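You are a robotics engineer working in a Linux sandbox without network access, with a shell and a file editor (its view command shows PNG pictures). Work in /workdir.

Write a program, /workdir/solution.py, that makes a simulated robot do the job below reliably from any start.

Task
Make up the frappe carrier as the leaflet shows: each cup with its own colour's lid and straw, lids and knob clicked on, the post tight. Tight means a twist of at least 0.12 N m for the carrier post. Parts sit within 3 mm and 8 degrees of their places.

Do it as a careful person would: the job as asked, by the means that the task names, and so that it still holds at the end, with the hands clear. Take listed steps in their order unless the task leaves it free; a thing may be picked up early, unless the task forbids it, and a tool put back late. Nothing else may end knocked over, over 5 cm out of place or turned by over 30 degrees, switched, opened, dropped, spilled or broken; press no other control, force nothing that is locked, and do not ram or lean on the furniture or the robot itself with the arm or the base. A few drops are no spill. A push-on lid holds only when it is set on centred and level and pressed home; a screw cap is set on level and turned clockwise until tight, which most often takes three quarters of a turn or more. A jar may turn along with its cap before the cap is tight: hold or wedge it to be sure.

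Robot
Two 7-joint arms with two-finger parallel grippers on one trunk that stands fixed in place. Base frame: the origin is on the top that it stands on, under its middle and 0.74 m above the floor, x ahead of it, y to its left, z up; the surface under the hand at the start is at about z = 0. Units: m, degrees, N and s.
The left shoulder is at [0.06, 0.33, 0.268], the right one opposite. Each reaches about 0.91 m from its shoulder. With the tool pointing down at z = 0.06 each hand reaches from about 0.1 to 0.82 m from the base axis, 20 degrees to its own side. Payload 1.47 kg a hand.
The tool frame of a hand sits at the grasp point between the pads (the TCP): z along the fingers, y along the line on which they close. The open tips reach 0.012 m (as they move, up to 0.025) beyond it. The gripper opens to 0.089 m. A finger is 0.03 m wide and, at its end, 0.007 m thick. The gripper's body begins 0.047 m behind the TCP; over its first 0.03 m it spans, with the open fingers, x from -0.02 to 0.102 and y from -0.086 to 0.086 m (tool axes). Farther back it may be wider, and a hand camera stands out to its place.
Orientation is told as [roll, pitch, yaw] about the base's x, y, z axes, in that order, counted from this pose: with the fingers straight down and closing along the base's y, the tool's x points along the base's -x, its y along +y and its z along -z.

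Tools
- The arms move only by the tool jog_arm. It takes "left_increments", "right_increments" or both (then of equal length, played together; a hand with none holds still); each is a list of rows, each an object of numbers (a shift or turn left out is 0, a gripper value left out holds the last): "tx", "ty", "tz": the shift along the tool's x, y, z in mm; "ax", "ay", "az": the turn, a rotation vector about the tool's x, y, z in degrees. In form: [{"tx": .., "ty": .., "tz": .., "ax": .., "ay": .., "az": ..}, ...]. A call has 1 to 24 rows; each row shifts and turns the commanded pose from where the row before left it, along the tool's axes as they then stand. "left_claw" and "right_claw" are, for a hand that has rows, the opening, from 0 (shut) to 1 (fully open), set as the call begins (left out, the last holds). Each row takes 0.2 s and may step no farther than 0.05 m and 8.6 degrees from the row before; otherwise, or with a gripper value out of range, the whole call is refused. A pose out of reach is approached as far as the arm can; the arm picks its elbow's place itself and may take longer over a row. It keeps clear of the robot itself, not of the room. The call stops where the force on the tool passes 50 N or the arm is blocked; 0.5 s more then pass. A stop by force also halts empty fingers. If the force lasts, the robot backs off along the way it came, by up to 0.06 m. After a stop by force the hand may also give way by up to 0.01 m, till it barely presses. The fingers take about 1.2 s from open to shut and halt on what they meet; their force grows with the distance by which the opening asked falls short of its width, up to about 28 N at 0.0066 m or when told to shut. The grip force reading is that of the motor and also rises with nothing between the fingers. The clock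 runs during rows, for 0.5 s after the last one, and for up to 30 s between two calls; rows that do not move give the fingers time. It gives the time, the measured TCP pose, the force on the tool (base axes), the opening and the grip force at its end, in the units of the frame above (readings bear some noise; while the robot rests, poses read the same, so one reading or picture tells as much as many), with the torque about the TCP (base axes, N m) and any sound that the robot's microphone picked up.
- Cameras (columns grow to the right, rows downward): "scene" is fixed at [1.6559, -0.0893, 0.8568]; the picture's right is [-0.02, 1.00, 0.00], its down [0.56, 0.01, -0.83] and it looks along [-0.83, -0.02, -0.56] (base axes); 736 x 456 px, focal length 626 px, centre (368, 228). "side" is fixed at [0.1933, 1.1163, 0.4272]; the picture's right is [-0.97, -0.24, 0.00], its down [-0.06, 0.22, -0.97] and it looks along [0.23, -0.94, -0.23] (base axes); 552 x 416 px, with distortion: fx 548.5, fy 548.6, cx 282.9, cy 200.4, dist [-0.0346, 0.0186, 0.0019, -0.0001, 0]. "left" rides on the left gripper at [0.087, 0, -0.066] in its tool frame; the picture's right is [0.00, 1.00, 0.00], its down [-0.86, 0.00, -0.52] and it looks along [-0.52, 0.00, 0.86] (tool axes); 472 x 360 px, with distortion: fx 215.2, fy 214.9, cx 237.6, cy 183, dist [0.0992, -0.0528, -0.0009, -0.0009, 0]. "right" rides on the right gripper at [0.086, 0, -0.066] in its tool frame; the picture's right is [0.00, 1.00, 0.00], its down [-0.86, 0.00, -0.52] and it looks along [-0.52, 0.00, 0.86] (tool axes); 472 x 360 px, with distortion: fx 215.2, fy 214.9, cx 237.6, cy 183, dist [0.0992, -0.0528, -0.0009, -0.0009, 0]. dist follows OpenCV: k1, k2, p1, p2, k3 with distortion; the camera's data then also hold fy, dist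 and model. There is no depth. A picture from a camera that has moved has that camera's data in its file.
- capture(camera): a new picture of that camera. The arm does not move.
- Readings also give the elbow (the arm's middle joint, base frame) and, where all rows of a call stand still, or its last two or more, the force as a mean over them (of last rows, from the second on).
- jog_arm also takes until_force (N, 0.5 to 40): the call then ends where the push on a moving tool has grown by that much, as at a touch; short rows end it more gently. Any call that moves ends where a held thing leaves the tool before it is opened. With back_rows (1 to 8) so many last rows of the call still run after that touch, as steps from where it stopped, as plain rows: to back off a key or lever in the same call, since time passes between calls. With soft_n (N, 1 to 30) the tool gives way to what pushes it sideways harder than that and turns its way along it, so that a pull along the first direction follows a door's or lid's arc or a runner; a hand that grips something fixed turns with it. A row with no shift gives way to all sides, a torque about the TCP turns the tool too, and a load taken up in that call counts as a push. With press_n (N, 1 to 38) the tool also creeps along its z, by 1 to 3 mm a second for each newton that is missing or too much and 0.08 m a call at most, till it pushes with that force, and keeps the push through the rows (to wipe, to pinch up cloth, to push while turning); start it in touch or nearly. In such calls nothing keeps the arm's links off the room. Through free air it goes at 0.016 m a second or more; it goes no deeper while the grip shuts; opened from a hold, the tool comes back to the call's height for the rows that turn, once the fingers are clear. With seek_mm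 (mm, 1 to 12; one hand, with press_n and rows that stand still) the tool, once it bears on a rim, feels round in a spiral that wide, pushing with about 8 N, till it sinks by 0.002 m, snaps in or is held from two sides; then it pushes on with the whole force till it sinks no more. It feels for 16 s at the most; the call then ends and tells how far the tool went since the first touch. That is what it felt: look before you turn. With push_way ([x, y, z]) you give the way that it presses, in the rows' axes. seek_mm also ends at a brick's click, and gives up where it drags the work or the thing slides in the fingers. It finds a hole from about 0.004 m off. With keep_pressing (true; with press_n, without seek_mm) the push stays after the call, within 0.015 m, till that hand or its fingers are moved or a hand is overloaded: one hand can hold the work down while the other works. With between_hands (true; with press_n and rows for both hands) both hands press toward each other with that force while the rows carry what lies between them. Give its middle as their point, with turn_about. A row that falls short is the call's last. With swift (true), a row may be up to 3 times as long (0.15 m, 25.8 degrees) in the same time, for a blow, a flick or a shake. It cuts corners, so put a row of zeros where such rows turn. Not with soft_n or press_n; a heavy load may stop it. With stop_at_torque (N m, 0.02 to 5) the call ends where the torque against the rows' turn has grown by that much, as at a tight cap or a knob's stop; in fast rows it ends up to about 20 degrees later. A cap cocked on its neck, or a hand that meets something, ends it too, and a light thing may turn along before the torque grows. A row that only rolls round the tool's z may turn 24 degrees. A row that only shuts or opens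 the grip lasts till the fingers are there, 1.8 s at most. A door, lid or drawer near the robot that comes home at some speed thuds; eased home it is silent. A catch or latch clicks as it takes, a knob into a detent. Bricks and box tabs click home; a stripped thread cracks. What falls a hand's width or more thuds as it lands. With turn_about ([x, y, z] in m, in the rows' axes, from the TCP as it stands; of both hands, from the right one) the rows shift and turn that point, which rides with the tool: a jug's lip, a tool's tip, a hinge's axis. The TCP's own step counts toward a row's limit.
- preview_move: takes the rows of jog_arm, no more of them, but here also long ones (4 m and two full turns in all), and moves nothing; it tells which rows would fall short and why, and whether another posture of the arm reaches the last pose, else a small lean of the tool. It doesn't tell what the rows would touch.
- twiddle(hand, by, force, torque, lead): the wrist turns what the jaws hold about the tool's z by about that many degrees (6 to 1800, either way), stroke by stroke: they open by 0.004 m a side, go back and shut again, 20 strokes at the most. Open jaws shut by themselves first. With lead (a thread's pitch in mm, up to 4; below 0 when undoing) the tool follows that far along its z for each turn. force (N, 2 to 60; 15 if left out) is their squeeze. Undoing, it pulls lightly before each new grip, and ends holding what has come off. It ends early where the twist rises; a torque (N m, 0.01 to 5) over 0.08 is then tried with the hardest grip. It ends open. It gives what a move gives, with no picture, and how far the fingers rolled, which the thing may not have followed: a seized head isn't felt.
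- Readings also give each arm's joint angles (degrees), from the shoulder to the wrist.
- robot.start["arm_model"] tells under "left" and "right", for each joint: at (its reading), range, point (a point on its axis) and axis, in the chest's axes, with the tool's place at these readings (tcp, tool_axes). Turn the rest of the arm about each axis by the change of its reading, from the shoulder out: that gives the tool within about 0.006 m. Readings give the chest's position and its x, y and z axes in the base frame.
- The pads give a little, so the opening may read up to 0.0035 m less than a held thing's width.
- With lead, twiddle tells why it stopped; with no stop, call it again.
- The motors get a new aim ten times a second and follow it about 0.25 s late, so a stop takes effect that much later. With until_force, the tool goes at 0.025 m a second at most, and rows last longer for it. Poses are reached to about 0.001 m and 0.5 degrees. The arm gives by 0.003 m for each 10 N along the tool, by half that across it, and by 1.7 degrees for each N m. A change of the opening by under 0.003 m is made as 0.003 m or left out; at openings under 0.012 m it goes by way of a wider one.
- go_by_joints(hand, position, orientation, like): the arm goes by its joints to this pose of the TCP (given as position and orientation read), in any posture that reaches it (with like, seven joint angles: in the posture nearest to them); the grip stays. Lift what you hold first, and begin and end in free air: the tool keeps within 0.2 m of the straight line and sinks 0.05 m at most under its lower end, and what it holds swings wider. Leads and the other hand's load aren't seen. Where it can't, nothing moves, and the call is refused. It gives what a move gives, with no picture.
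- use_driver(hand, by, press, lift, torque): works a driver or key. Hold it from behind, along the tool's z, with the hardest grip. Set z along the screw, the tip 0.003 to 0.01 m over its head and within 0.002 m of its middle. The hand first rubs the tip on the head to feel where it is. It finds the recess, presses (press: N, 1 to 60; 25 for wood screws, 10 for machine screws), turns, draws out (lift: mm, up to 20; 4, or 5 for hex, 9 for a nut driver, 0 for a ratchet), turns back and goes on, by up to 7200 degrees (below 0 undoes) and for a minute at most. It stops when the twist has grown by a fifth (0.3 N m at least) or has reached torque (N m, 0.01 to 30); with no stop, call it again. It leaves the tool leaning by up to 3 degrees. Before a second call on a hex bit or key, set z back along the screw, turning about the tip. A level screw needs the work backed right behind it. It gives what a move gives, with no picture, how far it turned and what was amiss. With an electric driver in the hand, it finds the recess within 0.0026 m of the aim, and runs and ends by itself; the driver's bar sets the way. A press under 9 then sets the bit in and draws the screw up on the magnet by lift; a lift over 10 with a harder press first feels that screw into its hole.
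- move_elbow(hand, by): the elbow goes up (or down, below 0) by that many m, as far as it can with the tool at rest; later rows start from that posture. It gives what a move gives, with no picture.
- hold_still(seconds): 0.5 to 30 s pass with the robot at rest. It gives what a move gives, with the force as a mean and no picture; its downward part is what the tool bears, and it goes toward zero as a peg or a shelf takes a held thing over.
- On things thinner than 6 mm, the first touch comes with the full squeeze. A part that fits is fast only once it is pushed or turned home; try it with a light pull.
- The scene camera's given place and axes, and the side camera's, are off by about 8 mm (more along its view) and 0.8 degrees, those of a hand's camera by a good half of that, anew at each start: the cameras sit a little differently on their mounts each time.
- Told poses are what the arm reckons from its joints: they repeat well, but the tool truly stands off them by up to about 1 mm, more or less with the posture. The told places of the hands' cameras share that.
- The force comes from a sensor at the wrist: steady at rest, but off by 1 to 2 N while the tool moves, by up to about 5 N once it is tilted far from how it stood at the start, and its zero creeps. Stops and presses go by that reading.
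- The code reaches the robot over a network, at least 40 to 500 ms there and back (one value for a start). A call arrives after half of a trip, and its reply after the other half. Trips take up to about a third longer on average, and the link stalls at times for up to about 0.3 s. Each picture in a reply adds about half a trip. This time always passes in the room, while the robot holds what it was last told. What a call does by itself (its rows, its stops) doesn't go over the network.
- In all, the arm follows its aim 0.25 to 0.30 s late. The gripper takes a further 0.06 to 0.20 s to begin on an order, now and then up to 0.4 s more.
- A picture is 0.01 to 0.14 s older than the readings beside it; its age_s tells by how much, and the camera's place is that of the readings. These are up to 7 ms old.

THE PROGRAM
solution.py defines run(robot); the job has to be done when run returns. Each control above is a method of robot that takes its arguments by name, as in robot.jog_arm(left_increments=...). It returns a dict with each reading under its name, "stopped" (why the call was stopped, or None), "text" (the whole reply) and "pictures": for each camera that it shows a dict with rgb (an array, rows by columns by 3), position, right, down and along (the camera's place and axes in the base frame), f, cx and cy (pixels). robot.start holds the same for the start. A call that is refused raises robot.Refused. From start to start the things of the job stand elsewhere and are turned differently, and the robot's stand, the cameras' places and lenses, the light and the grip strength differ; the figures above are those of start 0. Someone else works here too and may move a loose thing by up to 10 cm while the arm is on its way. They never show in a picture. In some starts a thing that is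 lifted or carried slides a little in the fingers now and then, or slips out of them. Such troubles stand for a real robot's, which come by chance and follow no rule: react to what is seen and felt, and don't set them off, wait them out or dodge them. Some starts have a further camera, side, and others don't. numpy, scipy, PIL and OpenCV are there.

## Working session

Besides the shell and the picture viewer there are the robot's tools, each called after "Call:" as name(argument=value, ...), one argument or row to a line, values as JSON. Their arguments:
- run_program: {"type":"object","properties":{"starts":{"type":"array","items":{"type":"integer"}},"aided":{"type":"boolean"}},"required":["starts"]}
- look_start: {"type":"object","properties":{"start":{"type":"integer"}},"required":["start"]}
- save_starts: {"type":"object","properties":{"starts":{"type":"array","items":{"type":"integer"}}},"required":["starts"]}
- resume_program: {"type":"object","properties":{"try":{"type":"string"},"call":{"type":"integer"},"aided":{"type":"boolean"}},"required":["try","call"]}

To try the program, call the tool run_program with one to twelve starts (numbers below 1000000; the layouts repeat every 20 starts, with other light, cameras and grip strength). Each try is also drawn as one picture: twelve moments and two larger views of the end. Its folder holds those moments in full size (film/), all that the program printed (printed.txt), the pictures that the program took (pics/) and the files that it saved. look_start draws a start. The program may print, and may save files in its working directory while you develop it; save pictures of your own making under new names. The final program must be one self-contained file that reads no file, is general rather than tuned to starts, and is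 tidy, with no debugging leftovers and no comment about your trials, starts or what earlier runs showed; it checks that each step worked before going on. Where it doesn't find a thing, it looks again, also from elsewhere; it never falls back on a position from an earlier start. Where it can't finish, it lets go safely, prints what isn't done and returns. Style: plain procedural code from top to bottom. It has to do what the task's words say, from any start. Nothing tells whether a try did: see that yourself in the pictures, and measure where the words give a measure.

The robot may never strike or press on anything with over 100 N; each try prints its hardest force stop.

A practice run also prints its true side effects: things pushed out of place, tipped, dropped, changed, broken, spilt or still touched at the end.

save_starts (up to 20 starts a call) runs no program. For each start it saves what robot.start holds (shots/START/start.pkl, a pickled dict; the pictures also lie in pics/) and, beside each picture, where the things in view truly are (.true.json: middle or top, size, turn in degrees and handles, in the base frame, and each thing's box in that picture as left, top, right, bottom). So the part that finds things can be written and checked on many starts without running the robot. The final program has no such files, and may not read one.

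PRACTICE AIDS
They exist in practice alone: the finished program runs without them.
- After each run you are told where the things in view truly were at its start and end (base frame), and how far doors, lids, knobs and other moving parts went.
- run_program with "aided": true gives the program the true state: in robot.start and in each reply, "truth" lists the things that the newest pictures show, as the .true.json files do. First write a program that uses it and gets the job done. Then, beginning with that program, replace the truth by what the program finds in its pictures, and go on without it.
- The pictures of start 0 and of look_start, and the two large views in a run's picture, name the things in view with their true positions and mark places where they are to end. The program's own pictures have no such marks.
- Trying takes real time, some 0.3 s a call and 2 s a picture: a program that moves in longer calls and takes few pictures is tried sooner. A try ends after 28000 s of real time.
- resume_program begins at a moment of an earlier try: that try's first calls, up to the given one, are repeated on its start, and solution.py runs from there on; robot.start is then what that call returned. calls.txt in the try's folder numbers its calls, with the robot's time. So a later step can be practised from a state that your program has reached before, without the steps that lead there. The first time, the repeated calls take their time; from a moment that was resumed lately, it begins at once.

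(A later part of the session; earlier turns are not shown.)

View /workdir/tmp/a.png

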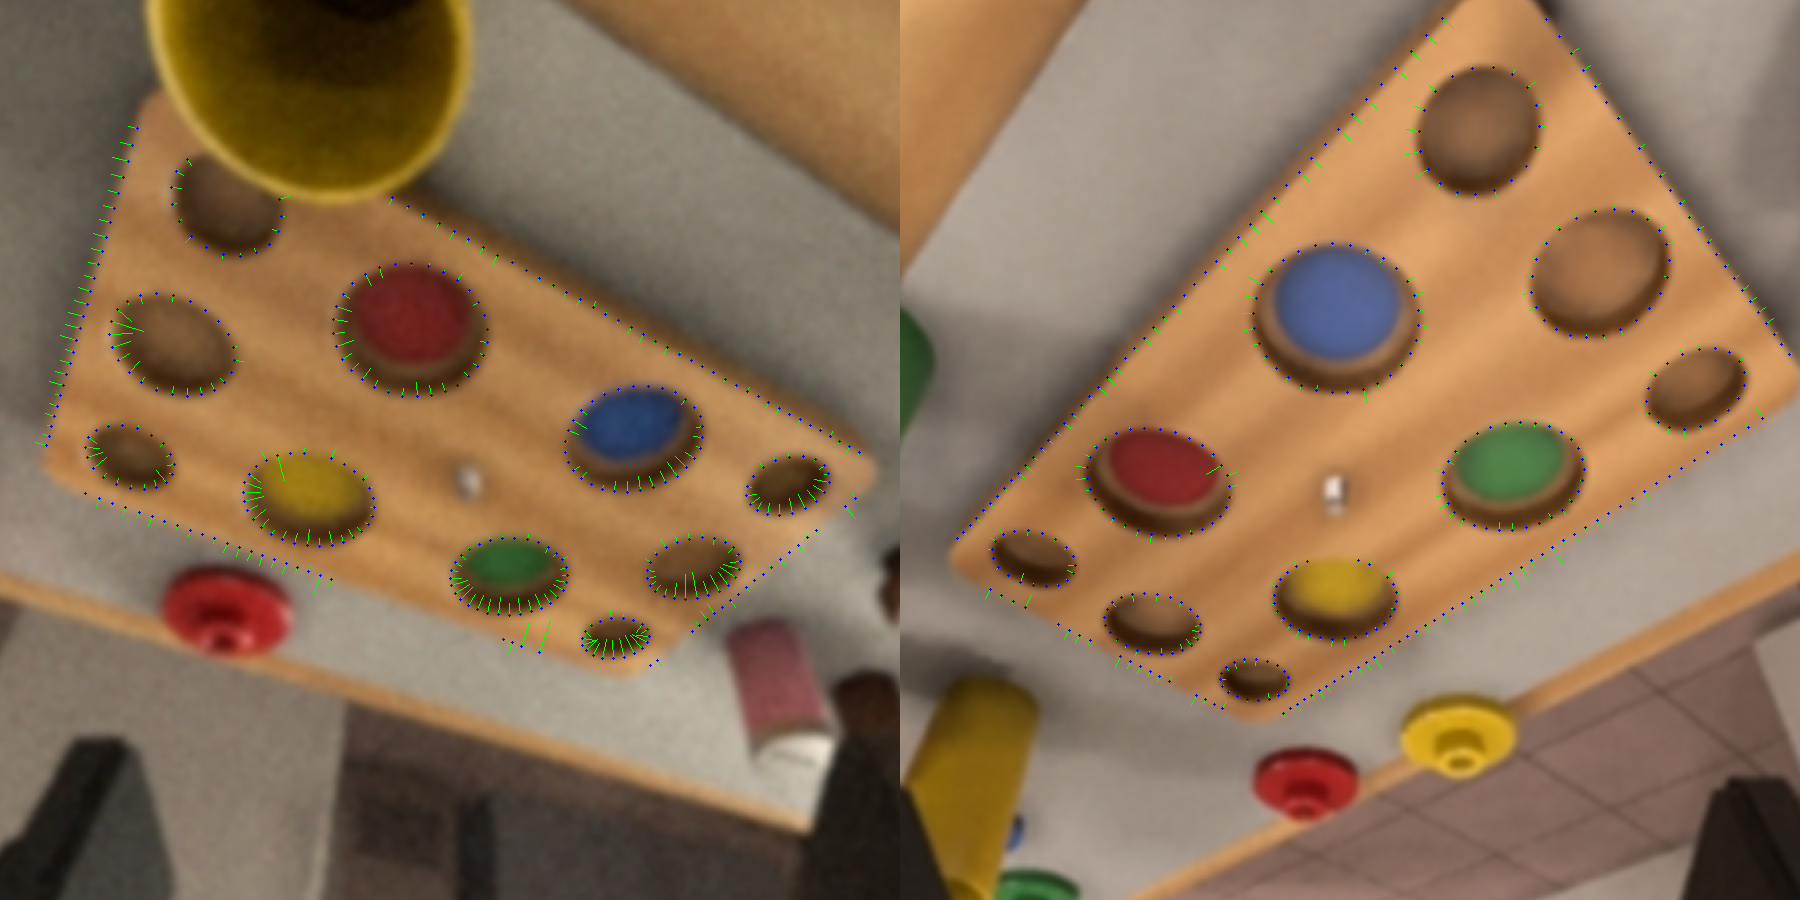

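```bash
cd /workdir && wc -l src/*.py && cat src/a_kit.py src/b_see.py
```

```text
  201 src/a_kit.py
  341 src/b_see.py
  262 src/c_arm.py
  238 src/d_look.py
  328 src/e_job.py
 1370 total
"""Makes up the frappe carrier: post, knob, milk pots, tins, cups, lids and straws, in the leaflet's order.

Every part is a known solid of revolution. It is found by matching its outline and colour in the
hand camera's pictures, and it is looked at again before it is gripped, before it is put in, and after.
Lengths are in metres and in the base frame unless a comment says otherwise.
"""
import functools

import cv2
import numpy as np
from scipy.spatial.transform import Rotation

UP = np.array([0.0, 0.0, 1.0])
COLOURS = ('red', 'yellow', 'green', 'blue')

# Ranges of hue, saturation and brightness; the mat counts as neutral and of brightness 1.
PAINTS = {
    'red': ((-6, 10), (0.4, 1.1), (0.15, 4)),
    'yellow': ((43, 58), (0.5, 1.1), (0.15, 4)),
    'green': ((85, 150), (0.2, 1.1), (0.15, 4)),
    'blue': ((205, 245), (0.22, 1.1), (0.15, 4)),
    'pink': ((-28, -8), (0.2, 0.45), (0.5, 1.4)),
    'brown': ((11, 25), (0.17, 0.6), (0.2, 0.9)),
    'wood': ((27, 37), (0.28, 0.58), (0.6, 2)),
    'white': ((-90, 330), (-1, 0.18), (1.1, 4)),
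    'ink': ((-90, 330), (0.28, 1.1), (0.1, 4)),
    'grey': ((-90, 330), (-1, 0.28), (0.5, 4)),
}

# Corners of each part's profile: radius, height, how plain that ring is when it is no silhouette,
# and the paint of the face that begins there ('own' is the part's colour).
PROFILES = {
    'post': [(0, 0, 0, 'own'), (0.01, 0, 0.5, 'own'), (0.01, 0.15, 1, 'own'), (0.004, 0.15, 0.3, None),
             (0.004, 0.162, 0.3, None), (0, 0.162, 0, None)],
    'knob': [(0, 0, 0, 'own'), (0.0105, 0, 0.5, 'own'), (0.0105, 0.014, 0, None), (0.018, 0.018, 0.2, 'own'),
             (0.018, 0.028, 0.2, None), (0.013, 0.033, 0.5, 'own'), (0, 0.033, 0, None)],
    'pot': [(0, 0, 0, 'own'), (0.014, 0, 0.5, 'own'), (0.0165, 0.027, 0, None), (0.0175, 0.028, 1, None),
            (0.0153, 0.028, 0.5, 'white'), (0, 0.028, 0, None)],
    'tin': [(0, 0, 0, 'own'), (0.0185, 0, 0.5, 'own'), (0.0185, 0.057, 0, None), (0.0195, 0.057, 1, None),
            (0.0195, 0.068, 0.7, 'grey'), (0, 0.068, 0, None)],
    'cup': [(0, 0, 0, 'own'), (0.023, 0, 0.5, 'own'), (0.0275, 0.1, 0, None), (0.0257, 0.1, 1, 'own'),
            (0, 0.1, 0, None)],
    'lid': [(0, 0, 0, 'own'), (0.03, 0, 0.3, None), (0.03, 0.009, 0.3, 'own'), (0.0125, 0.009, 0.3, 'own'),
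            (0.0125, 0.023, 0.4, None), (0.006, 0.023, 1, None), (0, 0.023, 0, None)],
    'straw': [(0, 0, 0, None), (0.004, 0, 0, 'own'), (0.004, 0.15, 0.5, None), (0, 0.15, 0, None)],
}
SHAPES = {kind: np.array([row[:2] for row in rows], float) for kind, rows in PROFILES.items()}

# The carrier's own x points to its blue and green end, its y to the red and blue side.
CUP_WELLS = {'red': (-0.046, 0.044), 'yellow': (-0.046, -0.044), 'green': (0.046, -0.044), 'blue': (0.046, 0.044)}
TIN_WELLS = {'brown': (-0.112, 0.0), 'pink': (0.112, 0.0)}
POT_WELLS = [(-0.112, -0.056), (-0.112, 0.056), (0.112, -0.056), (0.112, 0.056)]
WELL_FLOOR = 0.016
# Half length, half width and the height of the top of the flat things.
SLABS = {'mat': (0.44, 0.16, 0.008), 'carrier': (0.14, 0.0825, 0.0275), 'rack': (0.073, 0.012, 0.04)}
# The leaflet: half width, length up its slope, the slope's angle and the height of its foot.
LEAFLET = (0.21, 0.297, np.radians(60), 0.01)

# Where a part may be gripped: the height on its axis, its width there, and how deep that point lies between the pads.
GRIPS = {
    'post': [(0.128, 0.02, 0.016), (0.128, 0.02, 0.007)],
    'knob': [(0.023, 0.036, 0.010), (0.023, 0.036, 0.006)],
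    'pot': [(0.0265, 0.035, 0.009), (0.0265, 0.035, 0.006)],
    'tin': [(0.061, 0.039, 0.014), (0.061, 0.039, 0.008)],
    'cup': [(0.092, 0.055, 0.012), (0.078, 0.054, 0.012)],
    'lid': [(0.018, 0.025, 0.007), (0.019, 0.025, 0.005)],
    'straw': [(0.138, 0.008, 0.008), (0.138, 0.008, 0.0025)],
}
# How far the tool may lean from a part's axis while it puts the part in its place (degrees).
LEANS = {'post': 62, 'knob': 12, 'pot': 47, 'tin': 47, 'cup': 47, 'lid': 12, 'straw': 92}
# The hand behind the fingers, as boxes in tool axes: palm, body, plug, camera, its stalk, wrist.
HAND = [[(-0.02, -0.052, -0.077), (0.02, 0.052, -0.047)], [(-0.0375, -0.052, -0.15), (0.0375, 0.052, -0.077)],
        [(-0.057, -0.035, -0.118), (-0.0375, 0.035, -0.076)], [(0.07, -0.024, -0.1), (0.113, 0.024, -0.053)],
        [(0.0375, -0.015, -0.155), (0.09, 0.015, -0.085)], [(-0.042, -0.042, -0.22), (0.042, 0.042, -0.15)]]
# The robot's own mast, its foot and its padding: x, y, radius, top.
STAND = [(0.0, 0.0, 0.025, 0.9), (0.0, 0.0, 0.06, 0.1), (-0.03, 0.13, 0.075, 0.06)]
FULL_GAP = 0.089
OTHER = {'left': 'right', 'right': 'left'}

# What is known so far. A thing is a dict: p is the middle of its foot and a its axis
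# (for a flat thing, its own x); p is None while it is not known where it is.
things = {}
state = {}
random = np.random.default_rng(0)


# ---------------------------------------------------------------- geometry

def unit(v):
    return v / np.maximum(np.linalg.norm(v, axis=-1, keepdims=True), 1e-9)


def turned(vector):
    """The rotation matrices of rotation vectors."""
    vector = np.asarray(vector, float)
    return Rotation.from_rotvec(vector.reshape(-1, 3)).as_matrix().reshape(vector.shape[:-1] + (3, 3))


def level(angle):
    """Level unit vectors with these headings."""
    angle = np.asarray(angle, float)
    return np.stack([np.cos(angle), np.sin(angle), 0 * angle], -1)


def frame(flat):
    return np.stack([flat['a'], np.cross(UP, flat['a']), UP], 1)


def on_carrier(x, y, z):
    return things['carrier']['p'] + frame(things['carrier']) @ [x, y, z]


def size(thing):
    """Greatest radius and height of a part."""
    return SHAPES[thing['kind']].max(0)


def middle(thing):
    return thing['p'] + thing['a'] * size(thing)[1] / 2


def tilt(axis):
    return np.degrees(np.arccos(np.clip(axis[..., 2], -1, 1)))


def parts():
    """The parts whose place is known."""
    return [t for t in things.values() if t['kind'] in SHAPES and t['p'] is not None]


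def inside(name, xy):
    """How far points lie inside the outline of a flat thing."""
    slab = things[name]
    local = np.abs((xy[..., :2] - slab['p'][:2]) @ frame(slab)[:2, :2])
    return np.minimum(SLABS[name][0] - local[..., 0], SLABS[name][1] - local[..., 1])


def ground(xy):
    height = np.zeros(xy.shape[:-1])
    for name in ('mat', 'carrier'):
        if things[name]['p'] is not None:
            height[inside(name, xy) > 0] = SLABS[name][2]
    return height


def rings(shape, axis, count=12):
    """Points round the corners of a profile, from the part's foot; each ring begins at its lowest point."""
    low = unit(np.cross(axis, np.cross(axis, UP + [1e-6, 0, 0])))
    angle = np.arange(count)[:, None] * 2 * np.pi / count
    spokes = np.cos(angle) * low[..., None, :] + np.sin(angle) * np.cross(axis, low)[..., None, :]
    return shape[:, 0, None, None] * spokes[..., None, :, :] + shape[:, 1, None, None] * axis[..., None, None, :]


def rest(thing, xy, axes):
    """The foot points of a thing that rests on the ground with these axes and its middle over these points."""
    if thing['kind'] not in SHAPES:
        return np.column_stack([xy, np.zeros(len(xy))])
    foot = xy - axes[:, :2] * size(thing)[1] / 2
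    shape = SHAPES[thing['kind']][1:-1]
    rim = rings(shape, axes, 4).reshape(len(xy), -1, 3)
    return np.column_stack([foot, (ground(foot[:, None] + rim[..., :2]) - rim[..., 2]).max(1)])


@functools.lru_cache(None)
def piece_rims(kind):
    """Radius and height of both rims of each of the short pieces that make up a part."""
    shape, rims = SHAPES[kind][1:-1], []
    for low, high in zip(shape, shape[1:]):
        cuts = np.linspace(low, high, int(np.ceil((high[1] - low[1]) / 0.02)) + 1)
        rims += [rim for pair in zip(cuts, cuts[1:]) for rim in pair]
    return np.array(rims)


def slices(thing):
    """A part as a stack of short pieces, each given by 24 points on its two rims."""
    return thing['p'] + rings(piece_rims(thing['kind']), thing['a']).reshape(-1, 24, 3)


def slab_corners(name):
    signs = np.array([[1, 1, 1], [1, -1, 1], [-1, -1, 1], [-1, 1, 1]])
    return things[name]['p'] + (signs * SLABS[name]) @ frame(things[name]).T


def on_leaflet(across, up):
    """Points of the leaflet's face in its own frame."""
    across, up = np.broadcast_arrays(across, up)
    return np.stack([across, up * np.cos(LEAFLET[2]), LEAFLET[3] + up * np.sin(LEAFLET[2])], -1)


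def finger_reach(gap):
    """How far the finger tips reach beyond the TCP at this opening."""
    return np.sqrt(0.055 ** 2 - (gap / 2 - 0.009) ** 2) - 0.03


def finger_boxes(gap):
    """Both fingers as boxes in tool axes: tips, middles, knuckles."""
    end, y = finger_reach(gap), gap / 2
    boxes = [[(-0.015, y, end - 0.018), (0.015, y + 0.008, end)],
             [(-0.015, y, end - 0.042), (0.015, y + 0.017, end - 0.018)],
             [(-0.015, y, -0.077), (0.015, y + 0.042, end - 0.042)]]
    return np.array([np.array(box) * [1, side, 1] for box in boxes for side in (1, -1)])


# ---------------------------------------------------------------- pictures

def make_view(hand, picture, tool, gap):
    """An undistorted picture with its field of edge directions and the pose that it was taken from."""
    lens = np.array([[picture['f'], 0, picture['cx']], [0, picture.get('fy', picture['f']), picture['cy']], [0, 0, 1]])
    rows, columns = picture['rgb'].shape[:2]
    u, v = cv2.initUndistortRectifyMap(lens, np.array(picture.get('dist', np.zeros(5)), float), None, lens,
                                       (columns, rows), cv2.CV_32FC1)
    image = cv2.remap(picture['rgb'].astype(np.float32), u, v, cv2.INTER_CUBIC, borderMode=cv2.BORDER_REPLICATE)
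    image = cv2.GaussianBlur(image, (0, 0), 0.7)
    du, dv = cv2.Sobel(image, -1, 1, 0) / 8, cv2.Sobel(image, -1, 0, 1) / 8
    uu, vv, uv = (du * du).sum(2), (dv * dv).sum(2), (du * dv).sum(2)
    edges = cv2.GaussianBlur(np.stack([uu - vv, 2 * uv], 2) / (uu + vv + 40)[..., None], (0, 0), 0.7)
    return dict(hand=hand, image=image, edges=edges, tool=tool, gap=gap, load=[], lens=lens,
                valid=(u > 2) & (v > 2) & (u < columns - 3) & (v < rows - 3), eye=np.array(picture['position'], float),
                axes=np.stack([picture['right'], picture['down'], picture['along']], 1))


def camera(view):
    """The camera's place and axes, corrected for how it sits on its mount."""
    mount = state['mount'][view['hand']]
    return view['eye'] + view['axes'] @ mount[:3], view['axes'] @ turned(mount[3:])


def project(view, points, tangents=None):
    """Pixels of points; with tangents, also the unit normals of the curves there."""
    eye, axes = (part.astype(np.float32) for part in camera(view))
    local = (np.asarray(points, np.float32) - eye) @ axes
    flat = local[..., :2] / np.maximum(local[..., 2:], 0.005)
    pixels = flat * np.diag(view['lens'])[:2].astype(np.float32) + view['lens'][:2, 2].astype(np.float32)
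    if tangents is None:
        return pixels
    along = tangents @ axes
    along = along[..., :2] - flat * along[..., 2:]
    return pixels, unit(np.stack([along[..., 1], -along[..., 0]], -1))


def sample(image, pixels, outside=0):
    return cv2.remap(image, np.ascontiguousarray(pixels, np.float32), None, cv2.INTER_LINEAR, borderValue=outside)


def fill(image, pixels, value):
    hull = cv2.convexHull(np.clip(np.round(pixels), -8000, 8000).astype(np.int32))
    cv2.fillConvexPoly(image, hull, float(value))


def cover(view, thing):
    """For each pixel, the height below which this thing is hidden by the others or by the fingers."""
    pieces = [piece for other in parts() if other is not thing and not other.get('held') for piece in slices(other)]
    pieces += [slab_corners(name) for name in ('carrier', 'rack') if things[name]['p'] is not None and name != thing['kind']]
    pieces.sort(key=lambda piece: piece[:, 2].mean())
    heights = np.full(view['valid'].shape, -0.1, np.float32)
    for piece in pieces:
        fill(heights, project(view, piece), piece[:, 2].mean() - 0.002)
    for piece in view['load'] if not thing.get('held') else []:
        fill(heights, project(view, piece), 9)
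    for low, high in finger_boxes(view['gap']) if view['tool'] else []:
        corners = np.stack(np.meshgrid(*zip(low, high)), -1).reshape(-1, 3)
        if thing.get('held'):  # The pads' faces lie behind it.
            corners[:, 1] += np.sign(corners[:, 1]) * (0.002 + 0.15 * view['gap'] * (corners[:, 0] < 0))
        fill(heights, project(view, view['tool'][0] + corners @ view['tool'][1].T), 9)
    heights[~view['valid']] = 9
    return cv2.dilate(heights, np.ones((5, 5), np.uint8))


# ---------------------------------------------------------------- models of what the camera sees

@functools.lru_cache(None)
def solid_model(kind, count):
    """About count points on the rings and sides of a part, then a few on its faces for their paint.

    Columns: radius, height, angle, side (for points of a silhouette line), weight, and the normals of two faces.
    """
    shape, rows, paints = SHAPES[kind], [], []
    steps = np.diff(shape, axis=0)
    normals = unit(np.column_stack([steps[:, 1], -steps[:, 0]]))
    spacing = (2 * np.pi * shape[:, 0].sum() + 2 * steps[:, 1].sum()) / count
    for k in range(1, len(shape) - 1):
        n = max(2, round(2 * np.pi * shape[k, 0] / spacing))
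        rows += [[*shape[k], (i + 0.5) * 2 * np.pi / n, 0, PROFILES[kind][k][2], *normals[k - 1], *normals[k]] for i in range(n)]
    for k in np.flatnonzero(steps[:, 1] > 0.003):
        n = max(1, round(steps[k, 1] / spacing))
        rows += [[*(shape[k] + steps[k] * (i + 0.5) / n), 0, side, 1, *normals[k], *normals[k]] for i in range(n) for side in (1, -1)]
    for k, row in enumerate(PROFILES[kind]):
        spots = [(0.35, 0.3), (0.5, -0.3), (0.65, 0), (0.8, 0)] if k < len(steps) and steps[k, 1] else [(0.45, 0.8), (0.45, 2.9), (0.45, 5)]
        for share, angle in (spots if row[3] else []):
            rows.append([*(shape[k] + steps[k] * share), angle, 0, 1, *normals[k], *normals[k]])
            paints.append(row[3])
    return np.array(rows, np.float32), np.array(paints)


@functools.lru_cache(None)
def flat_model(kind, count):
    """Points and tangents on the edges of a flat thing in its own frame, then points for its paints."""
    if kind == 'leaflet':
        lines = [[(-0.2, s), (0.2, s)] for s in (0.0, 0.095, 0.182, 0.267, 0.297)]
        lines += [[(u, 0.095 if abs(u) == 0.1 else 0), (u, 0.267)] for u in (-0.21, -0.1, 0, 0.1, 0.21)]
        lines = [on_leaflet(*np.transpose(line)) for line in lines]
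        spots = [(on_leaflet(u, 0.045), 'grey') for u in (-0.18, -0.025, 0.02, 0.18)]
        spots += [(on_leaflet(u, s), 'grey') for u, s in ((-0.18, 0.15), (-0.08, 0.24), (0.02, 0.22), (0.08, 0.22), (0.17, 0.28))]
        spots += [(on_leaflet(u, s), 'ink') for u, s in ((-0.15, 0.215), (-0.05, 0.12), (-0.108, 0.04), (0.07, 0.045), (0.13, 0.045))]
        spots += [((u, -0.015, 0), 'wood') for u in (-0.18, -0.06, 0.06, 0.18)]
    else:
        x, y, z = SLABS[kind]
        lines = [[(x - 0.015, y, z), (0.015 - x, y, z)], [(-x, y - 0.015, z), (-x, 0.015 - y, z)]]
        lines = [np.array(line) * [sign, sign, 1] for line in lines for sign in (1, -1)]
        spots = [((u, v, z), 'grey') for u in (-0.42, -0.2, 0.2, 0.42) for v in (-0.14, 0.14)]
    wells = []
    if kind == 'carrier':
        wells = [(xy, radius) for group, radius in ((CUP_WELLS.values(), 0.0253), (TIN_WELLS.values(), 0.02), (POT_WELLS, 0.0157)) for xy in group]
        spots = [((u, v, z), 'wood') for u in (-0.083, 0, 0.083) for v in (-0.07, 0.07)]
        spots += [((u + d, v, WELL_FLOOR + 0.002), colour) for colour, (u, v) in CUP_WELLS.items() for d in (-0.006, 0.006)]
    spacing = (sum(np.linalg.norm(b - a) for a, b in lines) + sum(2 * np.pi * radius for _, radius in wells)) / count
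    rows = []
    for a, b in lines:
        n = max(1, round(np.linalg.norm(b - a) / spacing))
        rows += [[*(a + (b - a) * (i + 0.5) / n), *unit(b - a)] for i in range(n)]
    for (u, v), radius in wells:
        n = max(2, round(2 * np.pi * radius / spacing))
        rows += [[*([u, v, z] + radius * spoke), *np.cross(spoke, UP)] for spoke in level(np.arange(n) * 2 * np.pi / n)]
    rows += [[*spot, 1, 0, 0] for spot, _ in spots]
    return np.array(rows, np.float32), np.array([paint for _, paint in spots])


def outline(kind, p, a, eye, count):
    """Model points, tangents and weights (0 where unseen) for many poses, and the paints of the last points."""
    p, a = p.astype(np.float32), a.astype(np.float32)
    if kind not in SHAPES:
        rows, paints = flat_model(kind, count)
        axes = np.stack([a, np.cross(UP, a), np.broadcast_to(UP, a.shape)], 1).astype(np.float32)
        return p[:, None] + rows[:, :3] @ axes, rows[:, 3:] @ axes, np.ones((len(p), len(rows)), np.float32), paints
    rows, paints = solid_model(kind, count)
    r, z, angle, side, plain, r1, z1, r2, z2 = rows.T
    sight = eye.astype(np.float32) - p
    high = np.sum(sight * a, 1, keepdims=True)
    toward = sight - high * a
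    far = np.linalg.norm(toward, axis=1, keepdims=True) + 1e-6
    axes = np.stack([toward / far, np.cross(a, toward / far), a], 1)
    graze = (r - z1 * (high - z) / np.maximum(r1, 1e-6)) / far
    cos = np.where(side != 0, np.clip(graze, -1, 1), np.cos(angle))
    sin = np.where(side != 0, side * np.sqrt(1 - cos * cos), np.sin(angle))
    facing, next_facing = (nr * (far * cos - r) + nz * (high - z) for nr, nz in ((r1, z1), (r2, z2)))
    first, second = facing > 0, next_facing > 0
    weight = np.where(side != 0, np.abs(graze) < 1, np.where(first & second, plain, first | second))
    weight[:, -len(paints):] *= np.clip(2.5 * facing[:, -len(paints):] / np.hypot(far, high) - 0.25, 0, 1)
    for radius, height in SHAPES[kind][1:-1].astype(np.float32):
        share = (height - z) / (high - z + 1e-7)
        beside = (r * cos * (1 - share) + share * far) ** 2 + (r * sin * (1 - share)) ** 2
        weight = weight * ~((share > 1e-4) & (share < 1) & (beside < (radius - 2e-4) ** 2))
    points = np.stack([r * cos, r * sin, z + 0 * cos], 2)
    tangents = np.where(side[:, None] != 0, np.stack([-z1 * cos, -z1 * sin, r1 + 0 * cos], 2), np.stack([-sin, cos, 0 * cos], 2))
    return p[:, None] + points @ axes, tangents @ axes, weight.astype(np.float32), paints


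def has_paint(view, pixels, name):
    """From 0 to 1, how well the colours at these pixels agree with a paint."""
    colours = (sample(view['image'], pixels) + 8) / (state['white'][view['hand']] + 8)
    values = cv2.cvtColor(colours.astype(np.float32), cv2.COLOR_RGB2HSV)
    values[..., 0] = (values[..., 0] + 60) % 360 - 60
    low, high = np.transpose(PAINTS[name])
    return np.clip(1 + np.minimum(values - low, high - values) / (5, 0.08, 0.15), 0, 1).prod(-1)


def rate(thing, p, a, views, covers, count):
    """How well poses of a thing agree with the pictures (up to 1), and how many pictures' worth of it is in sight."""
    edge, sight, paint = np.zeros(len(p)), np.zeros(len(p)), {}
    for view, hidden in zip(views, covers):
        pixels = project(view, p)
        margin = 100 if thing['kind'] in SHAPES else 2000
        near = np.flatnonzero(np.all((pixels > -margin) & (pixels < np.add(hidden.shape[::-1], margin)), 1))
        for chunk in np.array_split(near, len(near) * count // 100000 + 1) if len(near) else []:
            points, tangents, weight, paints = outline(thing['kind'], p[chunk], a[chunk], camera(view)[0], count)
            pixels, normals = project(view, points, tangents)
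            shown = weight * (sample(hidden, pixels, 9) < points[..., 2])
            n = points.shape[1] - len(paints)
            field, u, v = sample(view['edges'], pixels[:, :n]), normals[:, :n, 0], normals[:, :n, 1]
            share = shown[:, :n] / (weight[:, :n].sum(1, keepdims=True) + 1e-6)
            edge[chunk] += np.sum(share * (field[..., 0] * (u * u - v * v) + field[..., 1] * 2 * u * v), 1)
            sight[chunk] += share.sum(1)
            for name in set(paints):
                columns = n + np.flatnonzero(paints == name)
                colour = thing['colour'] if name == 'own' else name
                agrees = 1 if colour == 'grey' and thing.get('held') else has_paint(view, pixels[:, columns], colour)
                totals = paint.setdefault(name, np.zeros((2, len(p))))
                totals[:, chunk] += np.sum(shown[:, columns] * agrees, 1), shown[:, columns].sum(1)
    doubt = sum(np.log(0.05 + 0.95 * good / (every + 1e-6)) * every / (every + 0.5) for good, every in paint.values())
    judged = sum(every / (every + 0.5) for _, every in paint.values())
    return np.exp((doubt - 0.02) / (judged + 0.03)) * (0.25 + 0.75 * edge / (sight + 0.02)), sight


def match(thing, views):
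    """How well the thing's present pose agrees with the pictures, and how much of it they show."""
    score, sight = rate(thing, thing['p'][None], thing['a'][None], views, [cover(view, thing) for view in views], 100)
    return score[0], sight[0]


def crowded(thing, p, a):
    """Which poses would put a part where another one is."""
    clash = np.zeros(len(p), bool)
    if thing['kind'] in SHAPES:
        centre = p + a * size(thing)[1] / 2
        for other in parts():
            if other is not thing and not other.get('held'):
                along = (centre - other['p']) @ other['a']
                beside = np.linalg.norm(centre - other['p'] - along[:, None] * other['a'], axis=1)
                clash |= (beside < size(other)[0] + 0.5 * size(thing)[0]) & (along > -0.003) & (along < size(other)[1] + 0.003)
    return clash


def coloured_spots(thing, views, covers, spots, heights):
    """The spots over which the part's colour shows at one of these heights."""
    points = np.concatenate([np.column_stack([spots, np.full(len(spots), height)]) for height in heights])
    points = np.resize(points, (len(points) // 1000 + 1, 1000, 3))
    good, every = 0, 0
    for view, hidden in zip(views, covers):
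        pixels = project(view, points)
        shown = sample(hidden, pixels, 9) < points[..., 2]
        good, every = good + shown * has_paint(view, pixels, thing['colour']), every + shown
    share = (good / (every + 0.5)).ravel()[:len(spots) * len(heights)].reshape(-1, len(spots)).max(0)
    return spots[share >= 0.4 * share.max()]


def search(thing, views, spots, tipped=False, axes=None):
    """The best pose of a resting thing, evolved from first guesses with its middle over these spots."""
    covers, solid = [cover(view, thing) for view in views], thing['kind'] in SHAPES

    def any_axes(n):
        if not solid:
            return level(random.uniform(0, 2 * np.pi, n))
        lean = np.radians(random.choice([0, 20, 20, 40, 55, 70, 85, 85, 85, 90, 140, 180], n) * tipped)[:, None]
        return np.cos(lean) * UP + np.sin(lean) * level(random.uniform(0, 2 * np.pi, n))

    if solid:
        spots = coloured_spots(thing, views, covers, spots, (0.012, 0.03, 0.055) if tipped else (0.008 + size(thing)[1] * 0.6,))
        spots = np.tile(spots, (np.clip(8000 // len(spots), 1, 200) if tipped else 1, 1))
    free = [1, 1, 0] if not solid else [tipped] * 3
    xy, axes = spots, any_axes(len(spots)) if axes is None else np.broadcast_to(axes, (len(spots), 3))
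    stages = [(150, 1.0), (60, 0.8), (30, 0.6), (12, 0.4), (6, 0.25), (3, 0.15), (1, 0)] if any(free) else [(30, 0.6), (6, 0.3), (1, 0)]
    for stage, (keep, spread) in enumerate(stages):
        p = np.concatenate([rest(thing, xy[i:i + 5000], axes[i:i + 5000]) for i in range(0, len(xy), 5000)])
        scores, sight = rate(thing, p, axes, views, covers, (70 if stage else 30) * (1 if solid else 2))
        scores *= ~crowded(thing, p, axes) * np.where(axes[:, 2] < -0.2, 0.85, 1)
        order = np.argsort(-scores * sight / (sight + 0.3))[:5000]
        if keep == 1:
            return scores[order[0]], p[order[0]], axes[order[0]]
        cells = np.round(np.column_stack([xy[order] / 0.01, axes[order] * 2]) / spread)
        best = order[np.sort(np.unique(cells, axis=0, return_index=True)[1])[:keep]]
        brood = max(12, 400 // keep)
        noise = random.normal(size=(len(best) * brood, 5)) * spread * random.uniform(0.2, 1.5, (len(best) * brood, 1))
        noise[::brood] = 0
        xy = np.repeat(xy[best], brood, 0) + noise[:, :2] * (0.005 if solid else 0.012)
        axes = unit(np.repeat(axes[best], brood, 0) + noise[:, 2:] * free * (0.2 if solid else 0.08))
        if tipped and spread > 0.5:
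            axes[1::3] = any_axes(len(axes[1::3]))


def edge_offsets(thing, view, hidden, reach):
    """How far the picture's edges lie from the outline (pixels), their weights, and how a shift of each point changes that."""
    eye, axes = camera(view)
    points, tangents, weight, paints = outline(thing['kind'], thing['p'][None], thing['a'][None], eye, 200 if thing['kind'] in SHAPES else 400)
    points, tangents, weight = (values[0, :-len(paints)] for values in (points, tangents, weight))
    pixels, normals = project(view, points, tangents)
    steps = np.arange(-reach - 1, reach + 1.01, 0.5)
    strip = sample(view['image'], pixels[:, None] + steps[:, None] * normals[:, None])
    change, steps = strip[:, 2:] - strip[:, :-2], steps[2:-2]
    # The carrier's top is brighter and redder than its wells, its sides and the mat.
    strength = np.maximum(0, change @ [0.9, 0.3, -0.2]) if thing['kind'] == 'carrier' else np.linalg.norm(change, axis=2)
    before, here, after = strength[:, :-2], strength[:, 1:-1], strength[:, 2:]
    peaks = here * (here >= before) * (here >= after)
    best = np.arange(len(points)), np.argmax(np.sqrt(peaks) * np.exp(-0.8 * (steps / reach) ** 2), 1)
    offsets = steps[best[1]] + 0.25 * (before - after)[best] / np.minimum((before - 2 * here + after)[best], -1e-6)
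    weight = weight * (sample(hidden, pixels[None], 9)[0] < points[:, 2]) * np.clip((peaks[best] - 3) / 9, 0, 1)
    local = (points - eye) @ axes
    depth = np.maximum(local[:, 2:], 0.005)
    slope = np.column_stack([normals, -np.sum(normals * local[:, :2] / depth, 1)]) * view['lens'][0, 0] / depth
    return points, offsets * (weight > 0), weight, slope @ axes.T


def fit(thing, views, play, reaches=(3, 2, 1.5, 1.5), axes=np.eye(3), pivot=None, mount=False):
    """Pulls the thing's outline onto the edges in the pictures; with mount, the camera's seat is fitted too.

    play is how far the thing may be off: along the axes, then round them (radians) about the pivot.
    """
    pivot = thing['p'] if pivot is None else pivot
    stiffness = 1 / np.r_[play, [0.008] * 3 + [0.01] * 3 if mount else []] ** 2
    moved = np.r_[np.zeros(6), state['mount'][views[0]['hand']] if mount else []]
    for reach in reaches:
        rows, offsets, weights = [], [], []
        for view in views:
            points, offset, weight, slope = edge_offsets(thing, view, cover(view, thing), reach)
            eye, seat = camera(view)
            columns = [slope @ axes, np.cross(points - pivot, slope) @ axes]
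            rows.append(np.hstack(columns + ([-slope @ seat, -np.cross(points - eye, slope) @ seat] if mount else [])))
            offsets.append(offset)
            weights.append(weight)
        rows, offsets, weights = np.vstack(rows), np.concatenate(offsets), np.concatenate(weights)
        step = np.zeros(len(moved))
        for width in (reach, reach / 2, reach / 3, reach / 3):
            weighted = rows.T * 0.5 * weights / (1 + ((offsets - rows @ step) / width) ** 2)
            step = np.linalg.solve(weighted @ rows + np.diag(stiffness), weighted @ offsets - stiffness * moved)
        moved += step
        turn = turned(axes @ step[3:6])
        thing['p'], thing['a'] = pivot + axes @ step[:3] + turn @ (thing['p'] - pivot), turn @ thing['a']
        pivot = pivot + axes @ step[:3]
        if mount:
            state['mount'][views[0]['hand']] = moved[6:].copy()


def spots_round(centre, radius, step):
    grid = np.mgrid[-radius:radius:step, -radius:radius:step].reshape(2, -1).T
    return centre[:2] + grid[np.linalg.norm(grid, axis=1) <= radius]


def list_things():
    things.clear()
    names = [(kind, kind, 'grey') for kind in ('carrier', 'mat', 'leaflet', 'rack')]
    names += [(f'{colour} {kind}', kind, colour) for kind in ('cup', 'lid', 'straw') for colour in COLOURS]
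    names += [('sugar tin', 'tin', 'pink'), ('coffee tin', 'tin', 'brown'), ('knob', 'knob', 'brown'), ('post', 'post', 'grey')]
    names += [(f'milk pot {n}', 'pot', 'grey') for n in range(1, 5)]
    for name, kind, colour in names:
        things[name] = dict(name=name, kind=kind, colour=colour, p=None, a=UP)


def balance(views):
    """Takes the bare mat in these pictures of one camera as its neutral colour."""
    mat = things['mat']
    points = mat['p'] + random.uniform([-1, -1, 1], [1, 1, 1], (1, 800, 3)) * SLABS['mat'] @ frame(mat).T
    colours = [sample(view['image'], project(view, points))[sample(cover(view, mat), project(view, points), 9) < 0] for view in views]
    state['white'][views[0]['hand']] = np.median(np.concatenate(colours), 0)


def find(thing, views, spots, sure=0.66):
    """The score and the best pose of a part over these spots; standing is tried first, and preferred."""
    best = search(thing, views, spots)
    for wanted, where in ((sure, spots_round(best[1], 0.016, 0.004)), (0.5, spots[::2])):
        if best[0] < wanted:
            other = search(thing, views, where, True)
            best = other if other[0] > best[0] + 0.03 and tilt(other[2]) > 6 else best
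    return best
```

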